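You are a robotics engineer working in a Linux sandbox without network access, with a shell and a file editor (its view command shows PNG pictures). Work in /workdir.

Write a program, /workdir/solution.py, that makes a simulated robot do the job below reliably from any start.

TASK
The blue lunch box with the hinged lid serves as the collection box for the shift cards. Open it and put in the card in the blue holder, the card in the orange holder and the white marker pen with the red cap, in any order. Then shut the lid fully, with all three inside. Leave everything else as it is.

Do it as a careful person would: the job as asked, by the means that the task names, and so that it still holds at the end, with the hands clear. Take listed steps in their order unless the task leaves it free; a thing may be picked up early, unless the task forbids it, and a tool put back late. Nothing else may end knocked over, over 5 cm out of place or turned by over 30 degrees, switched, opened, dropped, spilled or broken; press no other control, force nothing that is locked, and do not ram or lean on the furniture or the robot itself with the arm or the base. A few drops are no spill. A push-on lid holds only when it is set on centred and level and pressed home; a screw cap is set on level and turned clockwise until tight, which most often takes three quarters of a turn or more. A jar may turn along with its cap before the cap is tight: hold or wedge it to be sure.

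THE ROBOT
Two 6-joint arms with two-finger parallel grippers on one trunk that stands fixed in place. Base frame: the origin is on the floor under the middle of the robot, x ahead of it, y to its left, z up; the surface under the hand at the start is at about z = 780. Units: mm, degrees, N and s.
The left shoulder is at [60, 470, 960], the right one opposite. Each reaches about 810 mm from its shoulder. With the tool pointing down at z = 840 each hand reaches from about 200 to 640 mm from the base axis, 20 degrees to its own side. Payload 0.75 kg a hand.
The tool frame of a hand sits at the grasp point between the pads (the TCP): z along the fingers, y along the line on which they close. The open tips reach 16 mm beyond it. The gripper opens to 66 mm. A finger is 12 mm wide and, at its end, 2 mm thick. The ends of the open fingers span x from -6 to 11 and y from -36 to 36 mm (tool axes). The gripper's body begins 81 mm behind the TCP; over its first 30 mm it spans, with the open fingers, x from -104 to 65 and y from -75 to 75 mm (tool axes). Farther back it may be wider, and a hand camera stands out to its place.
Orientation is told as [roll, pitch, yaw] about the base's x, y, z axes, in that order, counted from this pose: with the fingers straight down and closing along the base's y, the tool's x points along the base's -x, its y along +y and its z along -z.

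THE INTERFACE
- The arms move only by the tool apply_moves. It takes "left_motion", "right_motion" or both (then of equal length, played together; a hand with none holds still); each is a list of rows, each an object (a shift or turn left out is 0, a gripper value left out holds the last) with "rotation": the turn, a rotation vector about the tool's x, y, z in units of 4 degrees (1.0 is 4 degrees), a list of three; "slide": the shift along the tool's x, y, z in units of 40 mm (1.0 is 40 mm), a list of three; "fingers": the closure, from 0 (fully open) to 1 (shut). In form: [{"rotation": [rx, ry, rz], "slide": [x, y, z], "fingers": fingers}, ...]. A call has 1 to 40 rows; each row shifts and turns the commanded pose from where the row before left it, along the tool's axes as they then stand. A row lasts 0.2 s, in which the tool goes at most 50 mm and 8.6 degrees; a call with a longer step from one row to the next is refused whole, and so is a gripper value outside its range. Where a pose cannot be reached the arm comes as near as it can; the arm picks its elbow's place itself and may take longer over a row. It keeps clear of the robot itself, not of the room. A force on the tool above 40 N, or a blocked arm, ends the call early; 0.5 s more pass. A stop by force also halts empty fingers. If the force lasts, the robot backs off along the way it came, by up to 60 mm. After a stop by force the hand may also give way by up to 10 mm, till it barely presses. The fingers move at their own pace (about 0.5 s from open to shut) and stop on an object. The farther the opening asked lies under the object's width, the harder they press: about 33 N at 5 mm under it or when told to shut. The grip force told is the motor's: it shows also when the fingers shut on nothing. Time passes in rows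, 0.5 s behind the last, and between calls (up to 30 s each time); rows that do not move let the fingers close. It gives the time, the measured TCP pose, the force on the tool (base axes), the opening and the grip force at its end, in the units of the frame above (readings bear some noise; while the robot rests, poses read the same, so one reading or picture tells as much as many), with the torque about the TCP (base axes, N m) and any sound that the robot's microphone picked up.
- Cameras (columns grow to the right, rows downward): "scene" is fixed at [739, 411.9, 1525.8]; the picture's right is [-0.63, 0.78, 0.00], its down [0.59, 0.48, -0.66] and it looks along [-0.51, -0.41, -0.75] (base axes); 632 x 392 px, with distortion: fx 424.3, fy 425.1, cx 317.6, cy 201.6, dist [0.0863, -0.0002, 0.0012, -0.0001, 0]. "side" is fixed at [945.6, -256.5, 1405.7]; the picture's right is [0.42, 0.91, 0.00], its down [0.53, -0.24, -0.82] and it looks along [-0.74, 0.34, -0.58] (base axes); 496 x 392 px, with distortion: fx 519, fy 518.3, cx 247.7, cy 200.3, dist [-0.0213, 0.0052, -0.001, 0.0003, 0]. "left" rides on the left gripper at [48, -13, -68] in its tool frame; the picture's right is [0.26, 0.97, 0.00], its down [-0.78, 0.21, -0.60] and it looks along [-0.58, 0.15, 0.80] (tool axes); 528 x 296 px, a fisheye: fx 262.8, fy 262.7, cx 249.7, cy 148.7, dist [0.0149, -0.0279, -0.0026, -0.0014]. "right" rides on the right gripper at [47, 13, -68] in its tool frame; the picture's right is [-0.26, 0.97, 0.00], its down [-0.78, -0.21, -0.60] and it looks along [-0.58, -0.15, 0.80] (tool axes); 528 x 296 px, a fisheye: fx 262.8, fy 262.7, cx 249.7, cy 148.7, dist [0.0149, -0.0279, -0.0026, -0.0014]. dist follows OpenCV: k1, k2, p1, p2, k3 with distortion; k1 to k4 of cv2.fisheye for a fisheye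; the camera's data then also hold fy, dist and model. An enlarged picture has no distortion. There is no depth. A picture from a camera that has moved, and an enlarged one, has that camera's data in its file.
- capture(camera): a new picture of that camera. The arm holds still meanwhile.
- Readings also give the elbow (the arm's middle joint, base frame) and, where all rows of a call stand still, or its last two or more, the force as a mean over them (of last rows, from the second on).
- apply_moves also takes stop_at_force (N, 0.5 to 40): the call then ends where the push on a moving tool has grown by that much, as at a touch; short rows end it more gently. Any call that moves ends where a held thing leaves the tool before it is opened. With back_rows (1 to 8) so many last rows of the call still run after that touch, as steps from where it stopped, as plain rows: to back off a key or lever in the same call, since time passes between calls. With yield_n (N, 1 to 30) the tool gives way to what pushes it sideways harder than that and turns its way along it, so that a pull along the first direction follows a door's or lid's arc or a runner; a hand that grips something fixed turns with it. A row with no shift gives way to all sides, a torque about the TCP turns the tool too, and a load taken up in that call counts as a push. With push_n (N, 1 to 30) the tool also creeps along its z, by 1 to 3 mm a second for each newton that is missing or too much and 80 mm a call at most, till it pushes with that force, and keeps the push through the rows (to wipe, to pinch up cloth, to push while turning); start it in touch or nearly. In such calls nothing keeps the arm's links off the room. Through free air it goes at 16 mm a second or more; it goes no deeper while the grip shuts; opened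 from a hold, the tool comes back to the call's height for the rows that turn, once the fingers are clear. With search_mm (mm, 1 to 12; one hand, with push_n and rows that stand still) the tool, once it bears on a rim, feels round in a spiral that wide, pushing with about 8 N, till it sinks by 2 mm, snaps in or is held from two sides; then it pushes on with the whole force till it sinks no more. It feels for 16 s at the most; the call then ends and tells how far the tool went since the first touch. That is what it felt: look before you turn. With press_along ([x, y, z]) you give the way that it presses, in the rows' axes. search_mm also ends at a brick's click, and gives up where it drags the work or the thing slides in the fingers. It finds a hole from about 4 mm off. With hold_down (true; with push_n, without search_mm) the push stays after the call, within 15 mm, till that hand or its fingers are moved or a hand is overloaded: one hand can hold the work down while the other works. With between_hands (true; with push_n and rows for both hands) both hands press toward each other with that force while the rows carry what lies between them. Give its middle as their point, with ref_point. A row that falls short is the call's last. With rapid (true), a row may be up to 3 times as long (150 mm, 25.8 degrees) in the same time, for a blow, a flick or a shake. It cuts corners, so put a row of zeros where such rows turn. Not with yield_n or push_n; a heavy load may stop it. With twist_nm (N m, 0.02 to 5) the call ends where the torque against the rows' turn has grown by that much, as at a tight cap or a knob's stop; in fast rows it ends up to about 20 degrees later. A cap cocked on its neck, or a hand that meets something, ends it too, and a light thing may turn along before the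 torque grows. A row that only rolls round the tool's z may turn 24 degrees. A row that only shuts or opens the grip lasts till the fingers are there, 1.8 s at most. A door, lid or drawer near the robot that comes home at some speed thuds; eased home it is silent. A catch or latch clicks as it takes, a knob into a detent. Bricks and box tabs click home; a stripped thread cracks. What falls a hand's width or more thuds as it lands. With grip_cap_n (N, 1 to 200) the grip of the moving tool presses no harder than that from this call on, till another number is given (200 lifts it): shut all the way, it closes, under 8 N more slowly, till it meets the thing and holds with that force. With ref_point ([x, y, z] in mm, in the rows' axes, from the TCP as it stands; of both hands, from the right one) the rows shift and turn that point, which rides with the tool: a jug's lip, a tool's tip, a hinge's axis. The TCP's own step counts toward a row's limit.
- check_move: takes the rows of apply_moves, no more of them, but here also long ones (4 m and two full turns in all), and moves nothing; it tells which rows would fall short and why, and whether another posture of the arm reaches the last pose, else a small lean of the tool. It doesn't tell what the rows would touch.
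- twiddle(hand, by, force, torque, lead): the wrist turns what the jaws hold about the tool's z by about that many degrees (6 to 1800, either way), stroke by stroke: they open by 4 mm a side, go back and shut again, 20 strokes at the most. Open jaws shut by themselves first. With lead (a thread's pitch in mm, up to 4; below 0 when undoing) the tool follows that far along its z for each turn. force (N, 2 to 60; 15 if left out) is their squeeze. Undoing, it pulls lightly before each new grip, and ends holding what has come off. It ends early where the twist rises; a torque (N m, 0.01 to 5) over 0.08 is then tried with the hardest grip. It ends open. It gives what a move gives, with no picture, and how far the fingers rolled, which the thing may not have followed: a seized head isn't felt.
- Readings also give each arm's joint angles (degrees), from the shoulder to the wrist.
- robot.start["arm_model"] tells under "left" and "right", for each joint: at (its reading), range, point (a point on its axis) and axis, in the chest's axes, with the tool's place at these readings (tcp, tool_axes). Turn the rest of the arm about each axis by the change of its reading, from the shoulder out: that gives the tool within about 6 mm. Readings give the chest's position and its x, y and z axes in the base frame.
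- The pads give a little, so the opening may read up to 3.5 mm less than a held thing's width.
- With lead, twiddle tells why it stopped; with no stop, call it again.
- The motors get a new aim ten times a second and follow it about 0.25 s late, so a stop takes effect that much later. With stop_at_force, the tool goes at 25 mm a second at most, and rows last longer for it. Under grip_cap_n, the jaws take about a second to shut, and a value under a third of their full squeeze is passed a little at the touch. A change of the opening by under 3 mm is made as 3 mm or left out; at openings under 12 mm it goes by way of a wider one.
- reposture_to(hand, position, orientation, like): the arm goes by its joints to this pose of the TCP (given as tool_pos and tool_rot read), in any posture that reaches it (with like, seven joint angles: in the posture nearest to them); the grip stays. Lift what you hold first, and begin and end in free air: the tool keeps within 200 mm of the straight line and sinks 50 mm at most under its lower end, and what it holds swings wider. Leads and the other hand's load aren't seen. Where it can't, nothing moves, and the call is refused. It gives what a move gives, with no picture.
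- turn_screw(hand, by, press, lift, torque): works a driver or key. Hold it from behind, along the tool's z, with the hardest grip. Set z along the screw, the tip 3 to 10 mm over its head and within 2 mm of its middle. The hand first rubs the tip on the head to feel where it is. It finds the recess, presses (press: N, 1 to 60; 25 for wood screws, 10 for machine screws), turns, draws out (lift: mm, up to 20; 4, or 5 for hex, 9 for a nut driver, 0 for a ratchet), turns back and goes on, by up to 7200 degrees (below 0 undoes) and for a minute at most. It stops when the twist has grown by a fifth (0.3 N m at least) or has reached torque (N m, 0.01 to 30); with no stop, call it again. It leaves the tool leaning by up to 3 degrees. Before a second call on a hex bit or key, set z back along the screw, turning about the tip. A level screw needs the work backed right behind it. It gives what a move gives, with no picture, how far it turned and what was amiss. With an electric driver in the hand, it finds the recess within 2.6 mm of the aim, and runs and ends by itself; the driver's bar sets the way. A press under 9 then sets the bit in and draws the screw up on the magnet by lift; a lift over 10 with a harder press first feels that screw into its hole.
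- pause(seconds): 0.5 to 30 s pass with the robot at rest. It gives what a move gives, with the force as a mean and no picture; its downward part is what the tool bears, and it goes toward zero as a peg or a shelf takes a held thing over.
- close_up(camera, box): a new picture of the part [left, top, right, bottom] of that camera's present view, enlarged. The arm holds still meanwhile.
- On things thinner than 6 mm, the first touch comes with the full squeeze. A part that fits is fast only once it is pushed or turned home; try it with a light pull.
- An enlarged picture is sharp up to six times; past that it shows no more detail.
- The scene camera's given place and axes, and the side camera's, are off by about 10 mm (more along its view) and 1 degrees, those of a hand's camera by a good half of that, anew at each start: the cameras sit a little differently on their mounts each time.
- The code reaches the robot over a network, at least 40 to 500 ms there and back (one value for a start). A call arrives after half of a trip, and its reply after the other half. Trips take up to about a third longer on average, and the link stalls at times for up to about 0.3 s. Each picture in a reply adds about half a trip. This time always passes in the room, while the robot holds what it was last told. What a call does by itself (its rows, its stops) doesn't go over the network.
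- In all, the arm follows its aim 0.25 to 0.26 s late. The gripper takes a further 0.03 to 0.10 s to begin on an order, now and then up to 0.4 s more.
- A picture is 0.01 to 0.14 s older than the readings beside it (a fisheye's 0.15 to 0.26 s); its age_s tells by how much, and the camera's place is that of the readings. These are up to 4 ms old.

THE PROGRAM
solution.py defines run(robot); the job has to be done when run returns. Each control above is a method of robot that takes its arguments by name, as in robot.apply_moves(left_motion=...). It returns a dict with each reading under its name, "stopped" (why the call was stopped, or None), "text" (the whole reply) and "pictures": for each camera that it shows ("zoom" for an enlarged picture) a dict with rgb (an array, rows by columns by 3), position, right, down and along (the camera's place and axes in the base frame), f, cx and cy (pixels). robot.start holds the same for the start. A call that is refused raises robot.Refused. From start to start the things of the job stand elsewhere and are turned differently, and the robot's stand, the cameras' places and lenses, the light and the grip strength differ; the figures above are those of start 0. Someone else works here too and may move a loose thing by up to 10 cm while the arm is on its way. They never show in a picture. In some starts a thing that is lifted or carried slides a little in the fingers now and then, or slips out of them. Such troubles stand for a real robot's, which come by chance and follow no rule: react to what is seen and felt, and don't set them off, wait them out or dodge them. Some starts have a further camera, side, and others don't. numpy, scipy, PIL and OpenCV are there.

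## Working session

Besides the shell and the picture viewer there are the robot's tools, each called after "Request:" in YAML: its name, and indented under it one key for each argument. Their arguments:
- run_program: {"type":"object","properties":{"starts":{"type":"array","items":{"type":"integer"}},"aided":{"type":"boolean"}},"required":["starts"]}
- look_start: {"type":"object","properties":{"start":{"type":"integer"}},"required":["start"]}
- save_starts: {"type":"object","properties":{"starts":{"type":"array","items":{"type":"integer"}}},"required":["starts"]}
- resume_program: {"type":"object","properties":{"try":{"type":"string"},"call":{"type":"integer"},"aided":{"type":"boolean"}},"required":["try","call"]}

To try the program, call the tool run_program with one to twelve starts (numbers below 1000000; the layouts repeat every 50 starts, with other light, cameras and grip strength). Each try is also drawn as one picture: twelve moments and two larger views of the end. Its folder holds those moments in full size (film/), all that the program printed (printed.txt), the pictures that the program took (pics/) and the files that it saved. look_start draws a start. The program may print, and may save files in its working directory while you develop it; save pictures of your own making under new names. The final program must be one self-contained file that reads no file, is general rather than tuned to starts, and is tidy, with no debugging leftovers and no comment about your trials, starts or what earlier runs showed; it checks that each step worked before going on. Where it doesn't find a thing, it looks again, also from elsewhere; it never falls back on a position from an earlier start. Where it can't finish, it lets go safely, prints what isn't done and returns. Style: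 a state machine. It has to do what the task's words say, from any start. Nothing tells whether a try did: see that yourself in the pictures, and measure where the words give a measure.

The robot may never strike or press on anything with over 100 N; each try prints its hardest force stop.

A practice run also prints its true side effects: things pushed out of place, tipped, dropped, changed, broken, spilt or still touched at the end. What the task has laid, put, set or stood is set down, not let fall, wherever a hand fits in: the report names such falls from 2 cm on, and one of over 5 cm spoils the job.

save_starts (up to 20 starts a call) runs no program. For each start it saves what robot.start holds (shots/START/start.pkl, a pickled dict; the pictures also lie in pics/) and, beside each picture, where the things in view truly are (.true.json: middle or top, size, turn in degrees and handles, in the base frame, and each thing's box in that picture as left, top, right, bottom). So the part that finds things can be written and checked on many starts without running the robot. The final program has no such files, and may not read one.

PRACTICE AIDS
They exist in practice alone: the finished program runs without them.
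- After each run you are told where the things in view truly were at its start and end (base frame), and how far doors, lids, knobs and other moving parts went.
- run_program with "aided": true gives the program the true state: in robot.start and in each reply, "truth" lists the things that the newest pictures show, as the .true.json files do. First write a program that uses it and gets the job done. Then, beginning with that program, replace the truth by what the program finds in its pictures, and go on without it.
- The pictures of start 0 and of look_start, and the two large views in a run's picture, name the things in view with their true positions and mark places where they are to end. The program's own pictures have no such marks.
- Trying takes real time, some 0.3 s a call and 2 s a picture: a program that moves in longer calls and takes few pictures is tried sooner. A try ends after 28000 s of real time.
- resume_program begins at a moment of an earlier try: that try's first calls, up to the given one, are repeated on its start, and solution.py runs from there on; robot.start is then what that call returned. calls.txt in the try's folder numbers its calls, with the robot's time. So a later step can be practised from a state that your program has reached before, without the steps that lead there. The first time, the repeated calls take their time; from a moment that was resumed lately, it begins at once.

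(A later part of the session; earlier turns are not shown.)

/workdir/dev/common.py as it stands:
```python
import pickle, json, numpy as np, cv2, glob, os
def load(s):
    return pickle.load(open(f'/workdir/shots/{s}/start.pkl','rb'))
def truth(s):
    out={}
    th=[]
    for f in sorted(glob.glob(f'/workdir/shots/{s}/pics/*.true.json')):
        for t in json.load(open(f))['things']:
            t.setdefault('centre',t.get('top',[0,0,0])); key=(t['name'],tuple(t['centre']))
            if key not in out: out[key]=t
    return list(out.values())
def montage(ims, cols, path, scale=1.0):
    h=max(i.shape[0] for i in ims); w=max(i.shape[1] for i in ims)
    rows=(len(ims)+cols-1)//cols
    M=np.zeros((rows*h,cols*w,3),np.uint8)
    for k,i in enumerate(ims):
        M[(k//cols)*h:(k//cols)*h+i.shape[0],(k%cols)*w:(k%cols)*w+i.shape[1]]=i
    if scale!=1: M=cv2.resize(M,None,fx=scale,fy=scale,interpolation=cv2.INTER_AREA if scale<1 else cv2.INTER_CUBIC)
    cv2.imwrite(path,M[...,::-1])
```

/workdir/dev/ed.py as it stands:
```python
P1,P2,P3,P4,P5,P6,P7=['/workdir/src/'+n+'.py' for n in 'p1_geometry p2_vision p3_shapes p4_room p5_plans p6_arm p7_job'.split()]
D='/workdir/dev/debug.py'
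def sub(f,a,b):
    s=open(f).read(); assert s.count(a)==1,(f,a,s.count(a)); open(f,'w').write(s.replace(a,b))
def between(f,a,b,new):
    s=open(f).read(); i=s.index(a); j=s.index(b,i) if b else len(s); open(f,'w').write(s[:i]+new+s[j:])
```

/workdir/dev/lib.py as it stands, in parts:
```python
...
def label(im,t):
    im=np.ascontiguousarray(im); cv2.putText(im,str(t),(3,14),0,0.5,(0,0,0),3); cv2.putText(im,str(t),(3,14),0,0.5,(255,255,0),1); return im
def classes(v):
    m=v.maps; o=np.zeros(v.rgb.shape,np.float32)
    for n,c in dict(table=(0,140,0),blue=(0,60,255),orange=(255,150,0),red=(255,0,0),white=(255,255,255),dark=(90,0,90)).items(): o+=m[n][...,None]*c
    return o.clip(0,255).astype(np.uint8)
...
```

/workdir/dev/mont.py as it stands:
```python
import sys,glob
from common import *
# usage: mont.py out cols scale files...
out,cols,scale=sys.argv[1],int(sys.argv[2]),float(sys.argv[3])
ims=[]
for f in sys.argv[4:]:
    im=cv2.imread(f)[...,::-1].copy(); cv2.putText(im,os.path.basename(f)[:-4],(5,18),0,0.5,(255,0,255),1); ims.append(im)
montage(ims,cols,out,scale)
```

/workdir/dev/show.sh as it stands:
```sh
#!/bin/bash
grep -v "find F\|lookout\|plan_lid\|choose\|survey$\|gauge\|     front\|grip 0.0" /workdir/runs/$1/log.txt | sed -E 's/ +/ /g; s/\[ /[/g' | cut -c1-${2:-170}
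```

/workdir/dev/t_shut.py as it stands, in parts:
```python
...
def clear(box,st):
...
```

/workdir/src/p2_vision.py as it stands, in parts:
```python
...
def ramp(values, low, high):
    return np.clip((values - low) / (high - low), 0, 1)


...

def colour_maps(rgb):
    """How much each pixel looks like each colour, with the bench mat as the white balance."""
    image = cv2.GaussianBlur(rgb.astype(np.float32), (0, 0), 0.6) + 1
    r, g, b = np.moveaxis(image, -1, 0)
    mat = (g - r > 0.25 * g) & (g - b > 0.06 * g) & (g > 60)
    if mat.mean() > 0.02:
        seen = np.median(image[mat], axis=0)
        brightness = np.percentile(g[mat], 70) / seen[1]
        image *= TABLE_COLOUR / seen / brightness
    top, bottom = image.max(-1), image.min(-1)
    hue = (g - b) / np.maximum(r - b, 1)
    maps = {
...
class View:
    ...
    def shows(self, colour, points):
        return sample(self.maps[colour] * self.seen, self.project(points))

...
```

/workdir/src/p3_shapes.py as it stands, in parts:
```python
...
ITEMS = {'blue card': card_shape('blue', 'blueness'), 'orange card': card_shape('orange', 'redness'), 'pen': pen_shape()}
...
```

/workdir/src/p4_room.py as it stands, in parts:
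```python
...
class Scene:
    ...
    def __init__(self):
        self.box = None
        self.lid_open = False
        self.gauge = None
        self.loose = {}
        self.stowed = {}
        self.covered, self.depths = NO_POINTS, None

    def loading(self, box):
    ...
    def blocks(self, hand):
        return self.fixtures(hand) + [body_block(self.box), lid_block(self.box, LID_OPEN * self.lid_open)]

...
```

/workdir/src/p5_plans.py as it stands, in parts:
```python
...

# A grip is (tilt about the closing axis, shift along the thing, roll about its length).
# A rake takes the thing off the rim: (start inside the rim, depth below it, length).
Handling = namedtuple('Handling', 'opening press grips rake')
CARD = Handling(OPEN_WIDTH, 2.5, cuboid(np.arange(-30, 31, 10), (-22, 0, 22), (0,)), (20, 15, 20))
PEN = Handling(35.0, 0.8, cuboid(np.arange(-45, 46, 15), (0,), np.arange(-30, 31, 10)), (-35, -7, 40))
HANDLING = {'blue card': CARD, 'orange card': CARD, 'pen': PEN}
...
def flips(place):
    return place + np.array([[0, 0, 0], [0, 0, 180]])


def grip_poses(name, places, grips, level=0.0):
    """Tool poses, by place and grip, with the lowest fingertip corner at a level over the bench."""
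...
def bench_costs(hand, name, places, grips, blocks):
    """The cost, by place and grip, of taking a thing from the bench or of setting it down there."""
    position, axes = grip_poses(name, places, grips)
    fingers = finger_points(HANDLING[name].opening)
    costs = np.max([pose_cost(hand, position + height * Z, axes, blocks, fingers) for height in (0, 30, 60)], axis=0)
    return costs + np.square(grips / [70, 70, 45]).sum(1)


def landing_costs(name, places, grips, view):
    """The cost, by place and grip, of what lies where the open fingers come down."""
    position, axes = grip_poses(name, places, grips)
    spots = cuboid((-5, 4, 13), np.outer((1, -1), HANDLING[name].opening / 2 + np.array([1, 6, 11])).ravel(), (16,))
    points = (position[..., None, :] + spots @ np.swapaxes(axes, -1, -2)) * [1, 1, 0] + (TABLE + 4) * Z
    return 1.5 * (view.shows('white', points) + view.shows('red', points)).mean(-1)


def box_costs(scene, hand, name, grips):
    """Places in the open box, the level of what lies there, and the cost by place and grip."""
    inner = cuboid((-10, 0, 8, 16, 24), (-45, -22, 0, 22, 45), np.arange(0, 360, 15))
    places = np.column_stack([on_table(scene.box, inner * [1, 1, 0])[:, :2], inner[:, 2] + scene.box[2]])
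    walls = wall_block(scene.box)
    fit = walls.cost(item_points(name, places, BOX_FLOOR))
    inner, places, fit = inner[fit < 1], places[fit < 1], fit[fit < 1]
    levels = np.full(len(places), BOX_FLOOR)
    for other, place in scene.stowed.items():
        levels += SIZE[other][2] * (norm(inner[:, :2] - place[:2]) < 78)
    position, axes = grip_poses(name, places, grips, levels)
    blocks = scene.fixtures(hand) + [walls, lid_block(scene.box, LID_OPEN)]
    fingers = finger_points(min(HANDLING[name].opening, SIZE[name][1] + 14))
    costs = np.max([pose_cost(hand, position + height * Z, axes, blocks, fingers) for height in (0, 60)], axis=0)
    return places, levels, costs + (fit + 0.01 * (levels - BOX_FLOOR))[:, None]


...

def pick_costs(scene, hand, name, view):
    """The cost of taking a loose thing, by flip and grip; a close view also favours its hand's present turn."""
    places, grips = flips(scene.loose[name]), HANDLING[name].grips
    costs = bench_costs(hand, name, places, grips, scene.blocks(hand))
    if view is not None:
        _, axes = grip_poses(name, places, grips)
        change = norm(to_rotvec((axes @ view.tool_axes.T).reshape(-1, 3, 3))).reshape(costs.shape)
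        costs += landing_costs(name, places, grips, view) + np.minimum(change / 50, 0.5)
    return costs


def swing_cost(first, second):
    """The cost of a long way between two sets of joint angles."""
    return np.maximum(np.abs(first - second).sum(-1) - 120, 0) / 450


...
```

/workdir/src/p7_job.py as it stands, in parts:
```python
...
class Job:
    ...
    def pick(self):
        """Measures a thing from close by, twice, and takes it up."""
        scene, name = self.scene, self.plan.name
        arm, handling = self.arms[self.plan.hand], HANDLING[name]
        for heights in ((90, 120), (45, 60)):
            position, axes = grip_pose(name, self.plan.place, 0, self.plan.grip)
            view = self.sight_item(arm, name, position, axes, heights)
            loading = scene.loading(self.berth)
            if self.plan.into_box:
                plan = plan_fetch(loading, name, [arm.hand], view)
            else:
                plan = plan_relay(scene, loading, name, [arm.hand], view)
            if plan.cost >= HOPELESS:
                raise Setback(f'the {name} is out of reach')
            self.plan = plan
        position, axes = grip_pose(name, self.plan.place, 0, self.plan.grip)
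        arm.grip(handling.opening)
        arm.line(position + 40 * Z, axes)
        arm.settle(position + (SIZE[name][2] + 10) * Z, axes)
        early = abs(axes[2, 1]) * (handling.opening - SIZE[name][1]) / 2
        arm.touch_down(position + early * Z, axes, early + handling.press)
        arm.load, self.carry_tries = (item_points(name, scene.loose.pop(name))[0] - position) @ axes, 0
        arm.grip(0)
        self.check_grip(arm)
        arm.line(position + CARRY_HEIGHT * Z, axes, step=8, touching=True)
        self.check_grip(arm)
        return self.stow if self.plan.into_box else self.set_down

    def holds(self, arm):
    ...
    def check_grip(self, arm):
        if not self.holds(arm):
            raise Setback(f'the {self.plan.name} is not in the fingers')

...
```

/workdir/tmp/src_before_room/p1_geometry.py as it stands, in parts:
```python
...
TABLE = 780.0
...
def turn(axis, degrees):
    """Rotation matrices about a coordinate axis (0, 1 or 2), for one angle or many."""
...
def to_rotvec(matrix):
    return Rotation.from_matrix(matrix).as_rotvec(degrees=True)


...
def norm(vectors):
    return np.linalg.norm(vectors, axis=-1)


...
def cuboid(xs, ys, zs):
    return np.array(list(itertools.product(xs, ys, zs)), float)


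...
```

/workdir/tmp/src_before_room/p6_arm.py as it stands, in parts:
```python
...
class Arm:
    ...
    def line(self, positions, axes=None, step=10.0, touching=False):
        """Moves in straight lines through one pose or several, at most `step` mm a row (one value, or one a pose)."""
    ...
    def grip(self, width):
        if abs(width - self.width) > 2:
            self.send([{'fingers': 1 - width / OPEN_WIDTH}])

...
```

View /workdir/runs/035_start168/film.png

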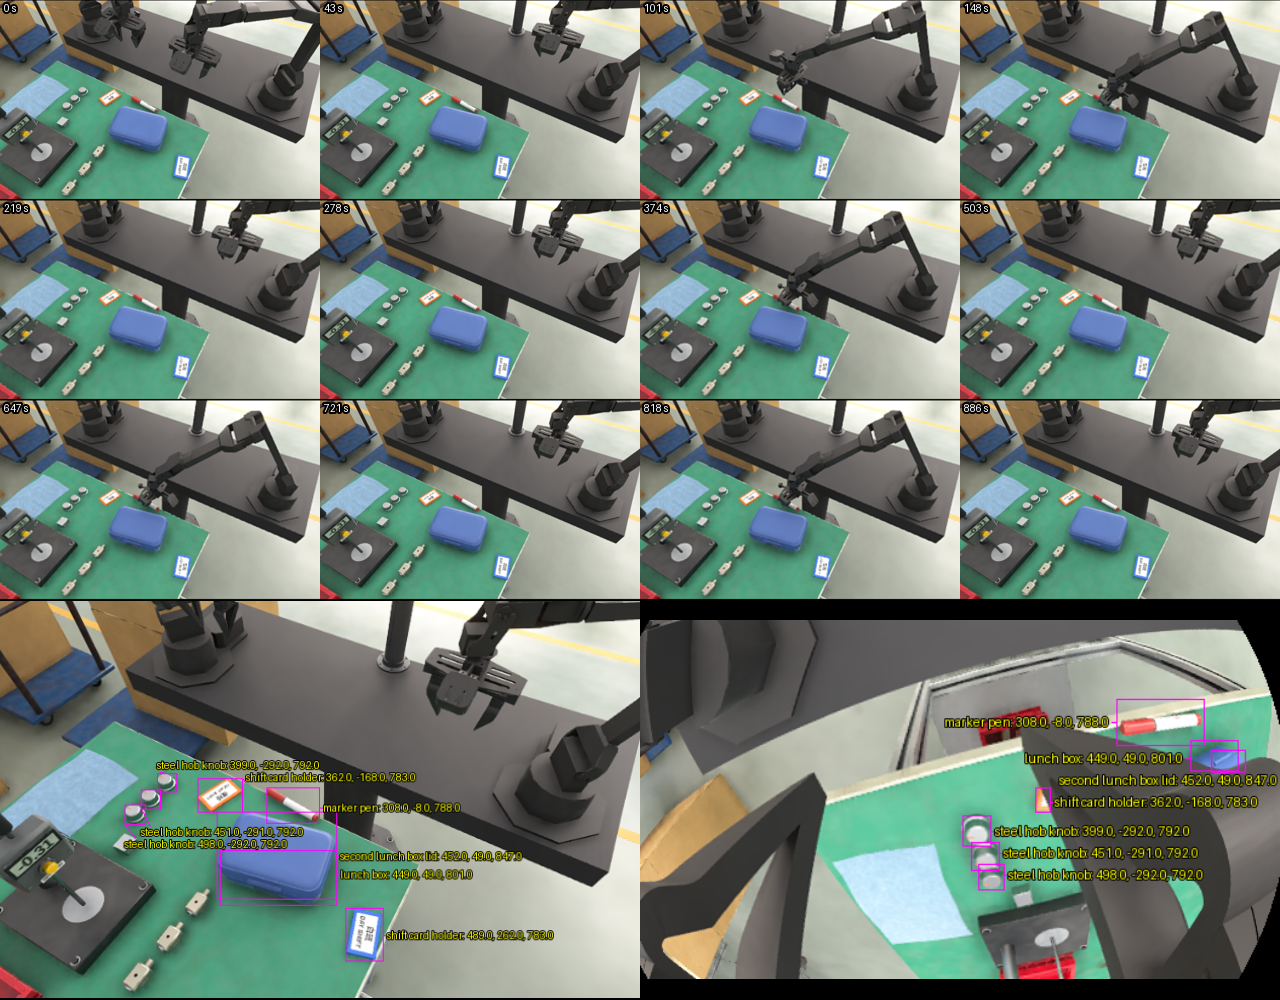

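```bash
cd /workdir; dev/show.sh 035_start150 150 | grep -B9 -A3 EXC; echo; dev/show.sh 035_start163 150 | grep -B9 -A3 EXC | head -16; echo; head -42 runs/035_start157/log.txt | sed -E 's/ +/ /g' | cut -c1-150; echo;  dev/show.sh 035_start166 150 | grep  "inside\|GATE\|^\[" | tail -18
```

```text
 sight box (sup 0.79, err, ([1.2, -1.2, -0.5]), dev, ([0.6, 0.5, 0.1, 0.4, 0.6, 1. ])) twist [-3.3 -0.9 1.3] lift 1.3
[58 181s] pick blue card left 0.3 [20. 0. 0.] True
 find H blue card 35 (sc 0.77 sup 0.99, ([350.9, 210.7, 9.7]), err, ([7.9, -0.3, -2.3]), x, ([1.1, 1.4, -3.4]))
 sight blue card twist [-2.1 -2. 1.8] lift -2.1
 find H blue card 35 (sc 0.75 sup 0.99, ([348. , 209.8, 9.4]), err, ([5. , -1.2, -2.6]), x, ([0.5, 1.3, 0.3]))
 sight blue card twist [-1.4 -3.2 2.1] lift -1.9
 line left off [3.5 -3.2 9.9] F [-0.8, -0.3, 19.3] w 65.5
 line left off [1.8 -1.1 2.8] F [2.0, -0.3, 6.5] w 66.1
 touched: lift -6.8
 EXC Setback('the blue card is not in the fingers')
[70 201s] recover
 line left off [-0.3 0.4 -2.1] F [0.8, 2.1, -11.6] w 16.1
 = open 105.0 box [541. 66.3 180.1] [3. 2. -0.5] home [526.1 68.6 -0.5] front 0.96 {'p': [292.0, -98.0, 279.0], 'o': [358.0, -54.0, 87.0], 'b': [313.0

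 GATE moved False
[38 125s] pick blue card left 0.3 [20. 0. 0.] True
 find H blue card 35 (sc 0.76 sup 0.98, ([409.9, 202. , 123.6]), err, ([-2.1, 6. , 0.6]), x, ([-0.8, -1. , -3.1]))
 sight blue card twist [-0.4 -1.2 -0.1] lift -3.1
 find H blue card 35 (sc 0.72 sup 0.99, ([412.9, 202.2, 123.7]), err, ([0.9, 6.2, 0.7]), x, ([-0.4, -1.2, -0. ]))
 sight blue card twist [-1.1 -2.2 -0.4] lift -3.1
 line left off [0.6 -0.5 6.8] F [4.0, -3.6, 16.3] w 65.9
 line left off [0.5 -0.5 2.7] F [-13.6, 11.3, 3.8] w 65.9
 touched: lift -4.9
 EXC Setback('the blue card is not in the fingers')
[50 145s] recover
 line left off [0.4 0.1 0.7] F [0.5, 0.1, -8.1] w 15.8
 = open 105.0 box [465.6 -22.2 173.3] [-0.1 4. -0.4] home [451.7 -25.5 -5.7] front 1.77 {'o': [390.0, -188.0, -1.0], 'p': [246.0, -5.0, 218.0], 'b': [
--
 line right off [0.2 1. 5.2] F [-2.3, 1.8, 16.0] w 65.9
 line right off [0.2 1. 2.5] F [-1.9, -0.4, 11.2] w 65.9

[0 2s] find_box
 find F632 shut 400 (sc 0.61 sup 0.87, ([394.1, -3.5, 0.2]), err, ([ -0.9, -13.5, -179.8]), x, ([ 0.1, 0.5, -4.9]))
 find F496 shut 400 (sc 0.83 sup 0.93, ([397.9, -0. , 0.6]), err, ([ 2.9, -10. , -179.4]), x, ([0. , 0.1, 7. ]))
 front -0.18 [389.6 -3.4 0.1]
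 front -0.33 [397.4 -0.1 0.6]
 gauge 1.47 [ 592. -220. 0.] [ 600. -210. 0.]
 lookout left 0.8 [-40. 20. 180.]
 lookout right 0.8 [-40. -20. 180.]
 find H shut 60 None
 EXC Setback('the hand camera does not show the box')
[12 33s] recover
[14 34s] find_box
 find F632 shut 400 (sc 0.61 sup 0.88, ([394.3, -3.6, 0.1]), err, ([ -0.7, -13.6, -179.9]), x, ([ 0.1, 0.5, -5.4]))
 find F496 shut 400 (sc 0.83 sup 0.92, ([398. , -0.1, 0.7]), err, ([ 3. , -10.1, -179.3]), x, ([0.1, 0.1, 6.7]))
 front -0.17 [389.8 -3.3 0.2]
 front -0.32 [397.3 -0.2 0.5]
 gauge 1.50 [ 592. -220. 0.] [ 600. -210. 0.]
 lookout left 0.8 [-40. 20. 180.]
 lookout right 0.8 [-40. -20. 180.]
 find H shut 60 (sc 0.27 sup 0.96, ([391.5, 14.8, -1.9]), err, ([ -3.5, 4.8, 178.1]), x, ([-0.5, 2.9, -1.5]))
 front -0.05 [391.5 14.8 -1.9]
 = shut -0.0 box [390. 18.2 180.4] [-5. 8.2 0.4] home [390. 18.2 0.4] front 0.53 {} []
[24 64s] survey
 find F632 shut 260 (sc 0.68 sup 0.88, ([389.9, 18.3, 180.4]), err, ([-5.1, 8.3, 0.4]), x, ([ 0., 0., -0.]))
 find F496 shut 260 (sc 0.83 sup 0.92, ([390. , 18.3, 180.3]), err, ([-5. , 8.3, 0.3]), x, ([0., 0., 0.]))
 find F632 open 260 (sc 0.33 sup 0.30, ([389.9, 18.3, 180.5]), err, ([-5.1, 8.3, 0.5]), x, ([-0., -0., 0.]))
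 find F496 open 260 (sc 0.46 sup 0.27, ([372.4, 17.8, 180.8]), err, ([-22.6, 7.8, 0.8]), x, ([0., 0., 0.]))
 find F632 blue card 460 (sc 0.58 sup 0.83, ([242.4, 157.7, 159.3]), err, ([-8.6, 9.7, 0.3]), x, ([-0., -0., 0.]))
 find F496 blue card 460 (sc 0.39 sup 0.88, ([251.3, 148. , 160.1]), err, ([0.3, 0. , 1.1]), x, ([0., 0., 0.]))
 find F632 orange card 460 (sc 0.46 sup 0.96, ([ 381.5, -161.1, 143.8]), err, ([-6.5, 12.9, -0.2]), x, ([-0., -0., 0.]))
 find F496 orange card 460 (sc 0.66 sup 0.88, ([ 386.9, -168.1, 144.1]), err, ([-1.1, 5.9, 0.1]), x, ([0., 0., 0.]))
 find F632 pen 460 (sc 0.42 sup 0.90, ([267.2, -50.2, 289.9]), err, ([-6.8, 14.8, -0.1]), x, ([-0., -0., 0.]))
 find F496 pen 460 (sc 0.61 sup 1.00, ([273.4, -59.5, 289.6]), err, ([-0.6, 5.5, -0.4]), x, ([0., 0., 0.]))
 = shut -0.0 box [389.9 18.3 180.3] [-5.1 8.3 0.3] home [390. 18.2 0.4] front 0.53 {'b': [242.0, 158.0, 159.0], 'o': [387.0, -168.0, 144.0], 'p': [273
[28 79s] choose
 plan_lid Opening right 0.3 0.0
 plan_lid Shutting left 0.4 66.0
[28 83s] open_lid
 plan_lid Opening right 0.3 0.0
 lookout right 0.3 [-40. -60. 40.]
 sight box (sup 0.69, err, ([-16.6, 15.6, 0.3]), dev, ([1.8, 0.6, 1.3, 0.9, 1.3, 2.5])) twist [ 1.3 1.5 -0.9] lift 0.4
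 front 0.09 [378.4 25.6 180.3]

[133 489s] stow blue card left 1.2 [-30. -22. 0.] True
 GATE moved False true-believed [-2.4 -1.4 0.5] underside 55.0 pick lift 1.3 box lift -5.6 box off [2.3 2.3 -0.2]
 inside 0.77 [371.7 97.1 67.5] [2.7 3.1 -6.5]
[150 546s] aim
[154 563s] pick orange card right 0.7 [-10. -22. 0.] True
[166 592s] stow orange card right 0.7 [-10. -22. 0.] True
 GATE moved False true-believed [-1.4 2.4 -0.3] underside 53.0 pick lift 1.2 box lift 2.8 box off [2.7 -4.5 -0.1]
 inside 0.69 [386.7 25.1 90. ] [6.7 0.1 0. ]
[180 638s] aim
[184 653s] pick pen left 0.2 [15. 0. 0.] True
[198 684s] stow pen left 0.2 [15. 0. 0.] True
 GATE moved False true-believed [3.5 -0.3 3.1] underside 56.0 pick lift -3.3 box lift -3.9 box off [-0.4 2.4 -0.4]
 inside 0.79 [383.6 96.7 120. ] [-5.4 -1.3 0. ]
[213 725s] shut_lid
 GATE moved False
[228 781s] drag box right 0.2 
 GATE moved False
[246 828s] finish
```

```bash
cd /workdir; python3 dev/mont.py tmp/m.png 2 1.4 runs/035_start168/pics/024_left.png runs/035_start168/pics/028_left.png $(ls runs/035_start157/pics/*_{left,right}.png | sort | grep -v 000_ | head -4)
```

```text
(no output)
```

View /workdir/tmp/m.png

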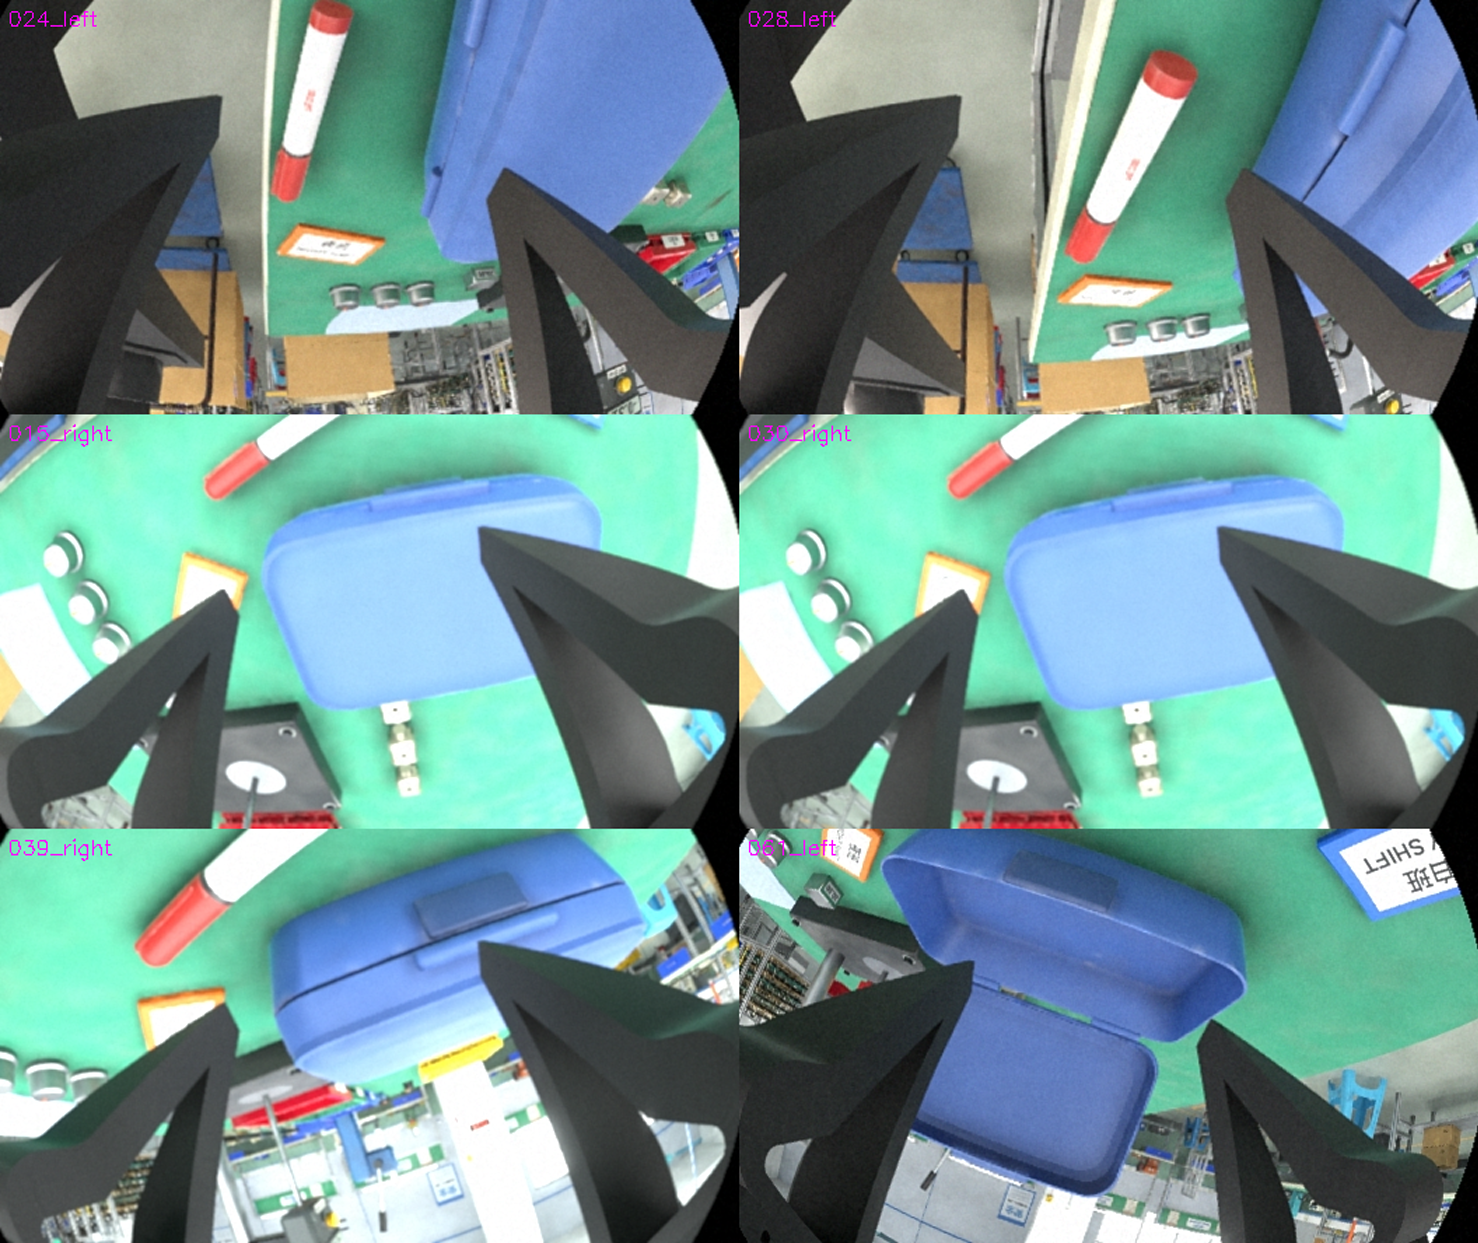

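```bash
cd /workdir; cat > tmp/t_exp.py <<'E'
import sys; sys.path.insert(0,'/workdir/dev')
from lib import *
from PIL import Image
rows=[]
for d in sorted(glob.glob('/workdir/runs/0[23]*')):
    for cam in ('left','right','scene','side'):
        best=None
        for f in sorted(glob.glob(d+f'/pics/*_{cam}.png'))[:6]:
            im=np.array(Image.open(f).convert('RGB')).astype(np.float32); r,g,b=np.moveaxis(im,-1,0)
            mat=(g-r>0.25*g)&(g-b>0.06*g)&(g>60)
            if mat.mean()>0.02:
                c=(g[mat]>248).mean(); m=np.median(im[mat],0)
                if best is None or m[1]>best[1][1]: best=(c,m,f)
        if best: rows.append(best)
rows.sort(key=lambda r:-r[1][1])
print(len(rows))
for c,m,f in rows[:14]+rows[-5:]: print('%.2f'%c,m,f[14:])
im=np.array(Image.open('/workdir/runs/035_start157/pics/015_right.png').convert('RGB'))
print(im[150,280],im[120,230],im[60,300],im[250,330],im[40,100])
ims=[]
for c,m,f in rows[:6]:
    class V: pass
    v=V(); v.rgb=np.array(Image.open(f).convert('RGB')); v.maps=colour_maps(v.rgb)
    ims.append(np.hstack([cv2.resize(label(v.rgb.copy(),f[14:]),(400,224)),cv2.resize(classes(v),(400,224))]))
cv2.imwrite('/workdir/tmp/m.png',np.vstack([np.hstack(ims[i:i+2]) for i in range(0,6,2)])[...,::-1])
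E
python3 tmp/t_exp.py
```

```text
315
0.58 [131. 253. 208.] 035_start157/pics/015_right.png
0.52 [132. 249. 203.] 031_start100/pics/021_right.png
0.33 [130. 244. 195.] 028_start85/pics/080_left.png
0.05 [122. 230. 181.] 026_start85/pics/000_right.png
0.05 [122. 230. 181.] 027_start85/pics/000_right.png
0.03 [126. 230. 186.] 027_start88/pics/220_right.png
0.05 [122. 230. 181.] 028_start85/pics/000_right.png
0.02 [121. 230. 184.] 030_start51/pics/139_right.png
0.01 [122. 229. 190.] 022_start20/pics/097_right.png
0.00 [118. 229. 192.] 031_start137/pics/044_left.png
0.00 [121. 225. 175.] 025_start24/pics/000_left.png
0.01 [113. 225. 187.] 027_start64/pics/015_left.png
0.00 [113. 225. 187.] 028_start64/pics/015_left.png
0.01 [126. 224. 179.] 031_start100/pics/000_side.png
0.00 [ 61. 121.  95.] 024_start12/pics/000_scene.png
0.00 [ 61. 121.  95.] 025_start12/pics/000_scene.png
0.00 [ 56. 120.  96.] 025_start36/pics/000_right.png
0.00 [ 55. 115.  91.] 022_start9/pics/000_left.png
0.00 [ 56. 111.  86.] 026_start65/pics/000_side.png
[167 216 254] [165 217 253] [127 168 252] [136 254 225] [136 254 214]
```

View /workdir/tmp/m.png

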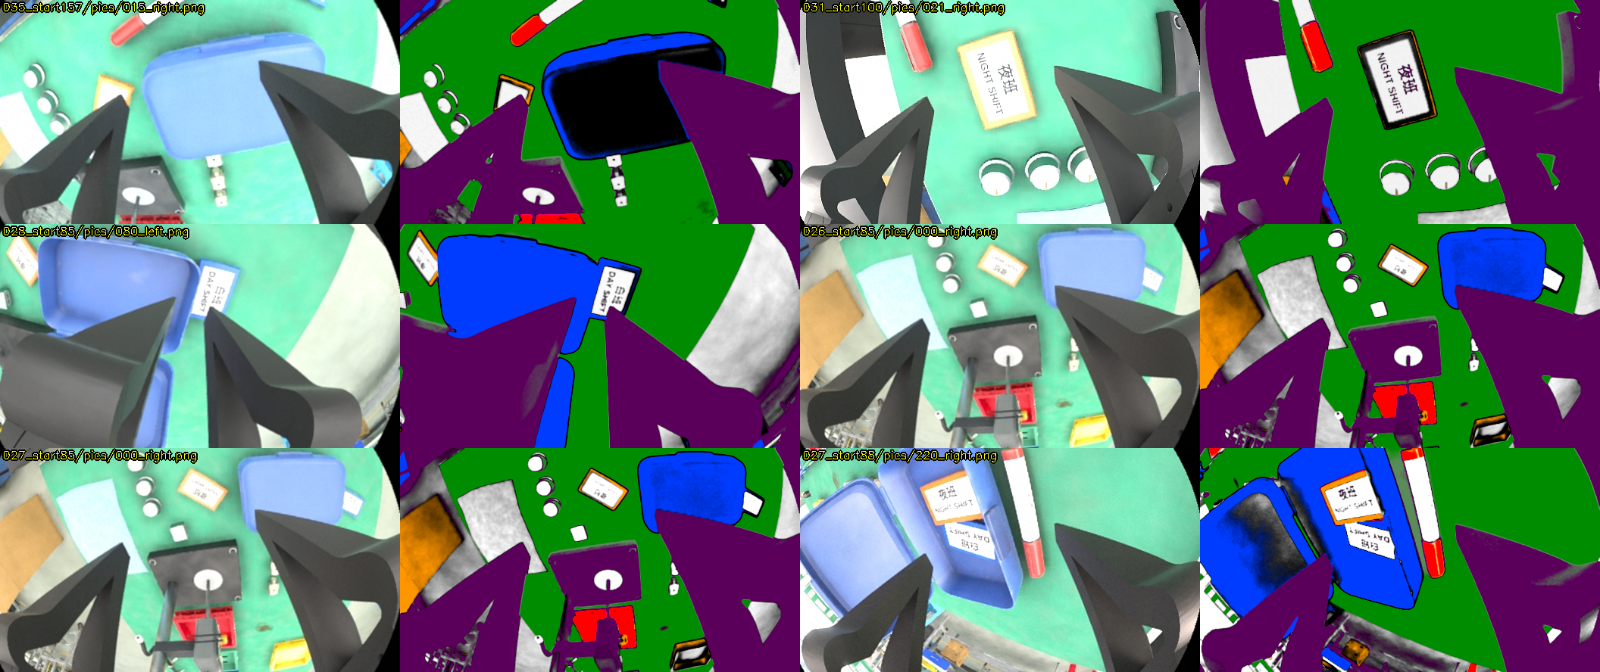

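```bash
cd /workdir; cat > tmp/e2.py <<'E'
import sys; sys.path.insert(0,'/workdir/dev')
from ed import *
sub(P2,'''def colour_maps(rgb):
    """How much each pixel looks like each colour, with the bench mat as the white balance."""
    image = cv2.GaussianBlur(rgb.astype(np.float32), (0, 0), 0.6) + 1
''','''def unclipped(image):
    """The image with the red of overexposed orange, and the blue of overexposed blue, estimated anew."""
    r, g, b = np.moveaxis(image, -1, 0)
    red = r + ramp(r, 244, 252) * np.maximum(g + (g - b) - r, 0)
    blue = b + ramp(b, 244, 252) * ramp(g, 252, 244) * np.maximum(g + 1.8 * (g - r) - b, 0)
    return np.dstack([red, g, blue])


def colour_maps(rgb):
    """How much each pixel looks like each colour, with the bench mat as the white balance."""
    image = unclipped(cv2.GaussianBlur(rgb.astype(np.float32), (0, 0), 0.6)) + 1
''')
between(P5,'def landing_costs','def box_costs','''def landing_costs(name, places, grips, view):
    """The cost, by place and grip, of what lies where the open fingers come down; the lower one needs the bench."""
    position, axes = grip_poses(name, places, grips)
    spots = cuboid((-5, 4, 13), np.outer((1, -1), HANDLING[name].opening / 2 + np.array([1, 6, 11])).ravel(), (16,))
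    points = (position[..., None, :] + spots @ np.swapaxes(axes, -1, -2)) * [1, 1, 0] + (TABLE + 4) * Z
    lower = spots[:, 1] * axes[..., 2, 1:2] < -1
    return (1.5 * (view.shows('white', points) + view.shows('red', points)) + 8 * lower * view.shows('not table', points)).mean(-1)


''')
between(P5,'def pick_costs','def swing_cost','''def pick_costs(scene, hand, name, view):
    """The cost of taking a loose thing, by flip and grip; a close view also favours its hand's present turn."""
    places, grips = flips(scene.loose[name]), HANDLING[name].grips
    _, axes = grip_poses(name, places, grips)
    costs = bench_costs(hand, name, places, grips, scene.blocks(hand))
    for direction in scene.failed_grips[name]:
        costs += 0.5 * (norm(axes[..., 2] - direction) < 0.2)
    if view is not None:
        change = norm(to_rotvec((axes @ view.tool_axes.T).reshape(-1, 3, 3))).reshape(costs.shape)
        costs += landing_costs(name, places, grips, view) + np.minimum(change / 50, 0.5)
    return costs


''')
sub(P4,"""        self.stowed = {}
""","""        self.stowed = {}
        self.failed_grips = {name: [] for name in ITEMS}
""")
sub(P5,"PEN = Handling(35.0, 0.8,","PEN = Handling(35.0, -2.0,")
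sub(P5,"""# A grip is (tilt""","""# The press is how far into the bench level fingertips are told to go as they shut.
# A grip is (tilt""")
sub(P7,"""        arm.grip(handling.opening)
        arm.line(position + 40 * Z, axes)
""","""        scene.failed_grips[name].append(axes[:, 2])
        arm.grip(handling.opening)
        arm.line(position + 40 * Z, axes)
""")
sub(P7,"axes, early + handling.press)","axes, 2 * early + handling.press)")
sub(P7,"""        self.check_grip(arm)
        return self.stow if self.plan.into_box else self.set_down

    def holds""","""        self.check_grip(arm)
        scene.failed_grips[name].clear()
        return self.stow if self.plan.into_box else self.set_down

    def holds""")
E
python3 tmp/e2.py; python3 tmp/t_exp.py | tail -1; for r in 150 163; do grep -A14 EXC runs/035_start$r/log.txt | grep "blue card" | head -4 | sed -E 's/ +/ /g' | cut -c1-140; done; dev/show.sh 035_start157 170 | sed -n 8,26p
```

```text
[167 216 254] [165 217 253] [127 168 252] [136 254 225] [136 254 214]
 EXC Setback('the blue card is not in the fingers')
 find F632 blue card 180 (sc 0.43 sup 0.64, ([314.8, 173.7, 6.8]), err, ([ 5.8, -3.3, -1.2]), x, ([0., 0., 0.]))
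 find F632 blue card back 180 (sc 0.24 sup 0.66, ([314.3, 174.2, 7.7]), err, ([ 5.3, -2.8, -0.3]), x, ([0., 0., 0.]))
 find F496 blue card 180 (sc 0.55 sup 0.96, ([312.8, 181.4, 7.8]), err, ([ 3.8, 4.4, -0.2]), x, ([ 0., -0., -0.]))
 EXC Setback('the blue card is not in the fingers')
 find F632 blue card 180 (sc 0.62 sup 0.83, ([371.4, 122.2, 129.1]), err, ([1.4, 0.2, 0.1]), x, ([-0., 0., 0.]))
 find F632 blue card back 180 (sc 0.33 sup 0.79, ([370.4, 121.4, 129. ]), err, ([ 0.4, -0.6, -0. ]), x, ([-0., 0., 0.]))
 find F496 blue card 180 (sc 0.58 sup 0.72, ([367. , 125.3, 129.5]), err, ([-3. , 3.3, 0.5]), x, ([-0., 0., 0.]))
 = shut -0.0 box [389.9 18.3 180.3] [-5.1 8.3 0.3] home [390. 18.2 0.4] front 0.53 {'b': [242.0, 158.0, 159.0], 'o': [387.0, -168.0, 144.0], 'p': [273.0, -60.0, 290.0]} [
[28 83s] open_lid
 sight box (sup 0.69, err, ([-16.6, 15.6, 0.3]), dev, ([1.8, 0.6, 1.3, 0.9, 1.3, 2.5])) twist [1.3 1.5 -0.9] lift 0.4
 GATE moved False
 line right off [1. -0.6 0. ] F [-13.7, -23.7, -3.5] w 0.0
 line right off [0.4 -0.5 -0.7] F [13.3, 24.1, -0.3] w 0.0
 played box lid 105.0 box [404. 11.4 178.9]
 = shut 105.0 box [404.3 9.2 179.5] [0.3 -2.2 0.7] home [390. 18.2 0.4] front 0.63 {'b': [242.0, 158.0, 159.0], 'o': [387.0, -168.0, 144.0], 'p': [273.0, -59.0, 290.0]} [
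[45 134s] open_lid
 sight box None twist [0. 0. 0.] lift 0.0
 EXC Setback('the box is not where it was')
[48 150s] recover
 = open 105.0 box [401.4 19.5 176.5] [-2.6 8.1 -2.4] home [390. 18.2 0.4] front 0.63 {'b': [242.0, 158.0, 159.0], 'o': [382.0, -161.0, 144.0], 'p': [273.0, -60.0, 290.0]}
[53 172s] aim
 sight box None twist [0. 0. 0.] lift 0.0
 GATE moved False
[59 190s] pick blue card left 0.1 [10. -22. 0.] True
 find H blue card 35 (sc 0.64 sup 0.94, ([248. , 145.5, 160. ]), err, ([-3. , -2.5, 1. ]), x, ([0.5, 0.1, -0.4]))
 sight blue card twist [0.4 -0.3 0.1] lift -0.4
```

View /workdir/tmp/m.png

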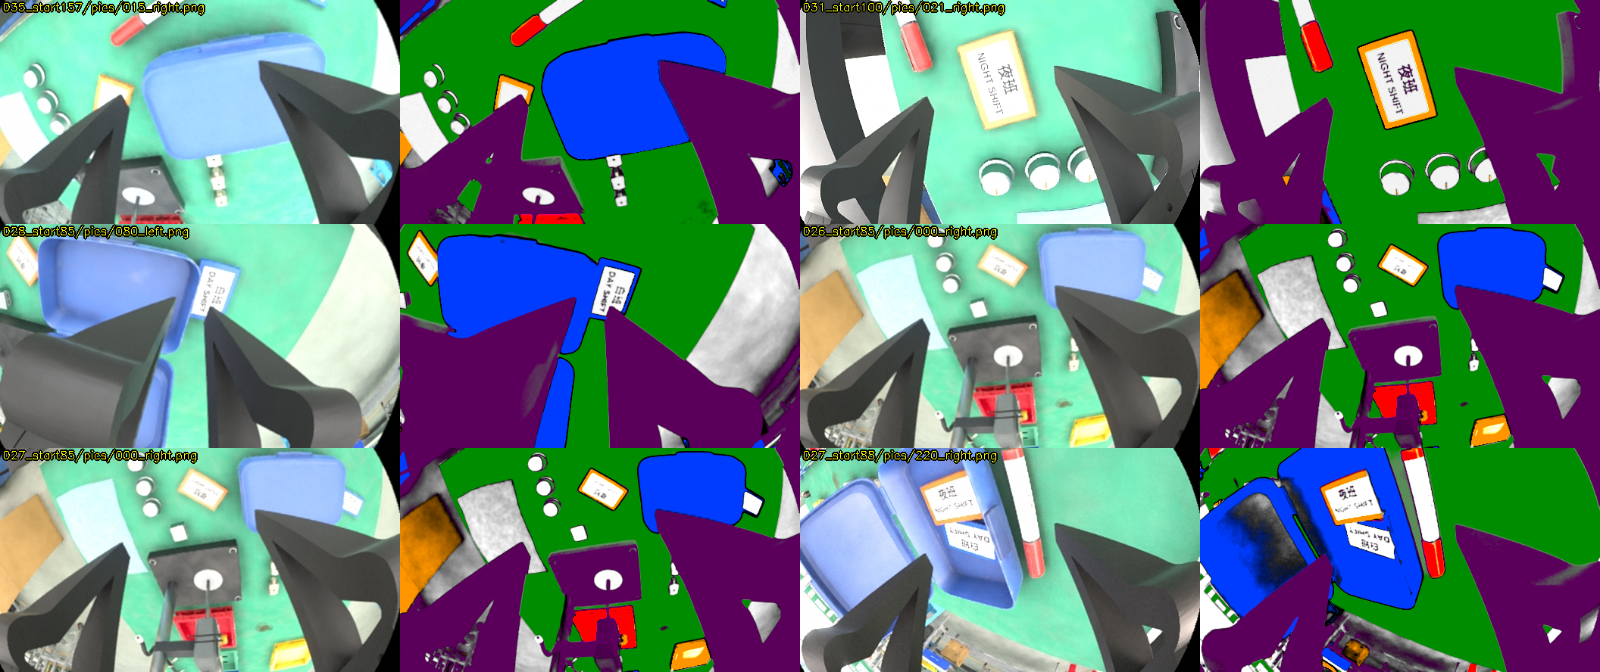

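```bash
cd /workdir; python3 - <<'E'
import numpy as np
from PIL import Image
im=np.array(Image.open('/workdir/runs/028_start85/pics/080_left.png').convert('RGB')); print(im[52:58,285],im[80,298:306])
im=np.array(Image.open('/workdir/runs/026_start85/pics/000_right.png').convert('RGB')); print(im[58:66,472])
im=np.array(Image.open('/workdir/runs/027_start88/pics/220_right.png').convert('RGB')); print(im[130,90],im[150,120])
E
sed -n 43,75p runs/035_start157/log.txt | grep -v "card\|pen" | sed -E 's/ +/ /g' | cut -c1-150; ls runs/035_start157/pics/*.png | sed -n 20,34p | xargs -n1 basename | tr '\n' ' '; python3 dev/mont.py tmp/m.png 3 1 $(ls runs/035_start157/pics/*.png | awk -F/ '$NF>"045" && $NF<"070"')
```

```text
[[129 191 255]
 [133 192 255]
 [135 194 255]
 [136 194 254]
 [139 194 249]
 [153 199 245]] [[254 255 254]
 [254 255 255]
 [255 255 255]
 [255 254 254]
 [254 253 254]
 [251 255 255]
 [247 255 255]
 [214 245 255]]
[[122 229 184]
 [117 218 179]
 [113 208 179]
 [114 201 192]
 [120 197 214]
 [132 199 235]
 [147 204 246]
 [169 211 245]]
[188 208 252] [192 213 253]
 grip 0.0 0.0
 GATE moved False
 line right off [ 1. -0.6 0. ] F [-13.7, -23.7, -3.5] w 0.0
 line right off [ 0.4 -0.5 -0.7] F [13.3, 24.1, -0.3] w 0.0
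 played box lid 105.0 box [404. 11.4 178.9]
[40 116s] survey
 find F632 shut 260 (sc 0.57 sup 0.54, ([399.1, 20. , 179.6]), err, ([-4.9, 8.6, 0.8]), x, ([-0., -0., 0.]))
 find F496 shut 260 (sc 0.63 sup 0.43, ([412.3, -7.2, 179.3]), err, ([ 8.3, -18.6, 0.5]), x, ([0., 0., 0.]))
 = shut 105.0 box [404.3 9.2 179.5] [ 0.3 -2.2 0.7] home [390. 18.2 0.4] front 0.63 {'b': [242.0, 158.0, 159.0], 'o': [387.0, -168.0, 144.0], 'p': [27
[45 131s] choose
 plan_lid Shutting left 0.5 66.0
 lookout left 0.3 [-20. 40. 70.]
 sight box None twist [0. 0. 0.] lift 0.0
 EXC Setback('the box is not where it was')
[48 150s] recover
[50 152s] survey
 find F632 shut 260 (sc 0.56 sup 0.24, ([374.3, 46.9, 186.6]), err, ([-29.7, 35.5, 7.7]), x, ([-0., -0., 0.]))
 find F496 shut 260 (sc 0.57 sup 0.43, ([412.3, -7.2, 179.4]), err, ([ 8.3, -18.6, 0.5]), x, ([0., 0., 0.]))
056_scene.png 057_side.png 061_left.png 066_scene.png 067_side.png 072_left.png 073_scene.png 074_side.png 079_left.png 082_left.png 093_scene.png 094_side.png 101_left.png 105_scene.png 106_side.png 
```

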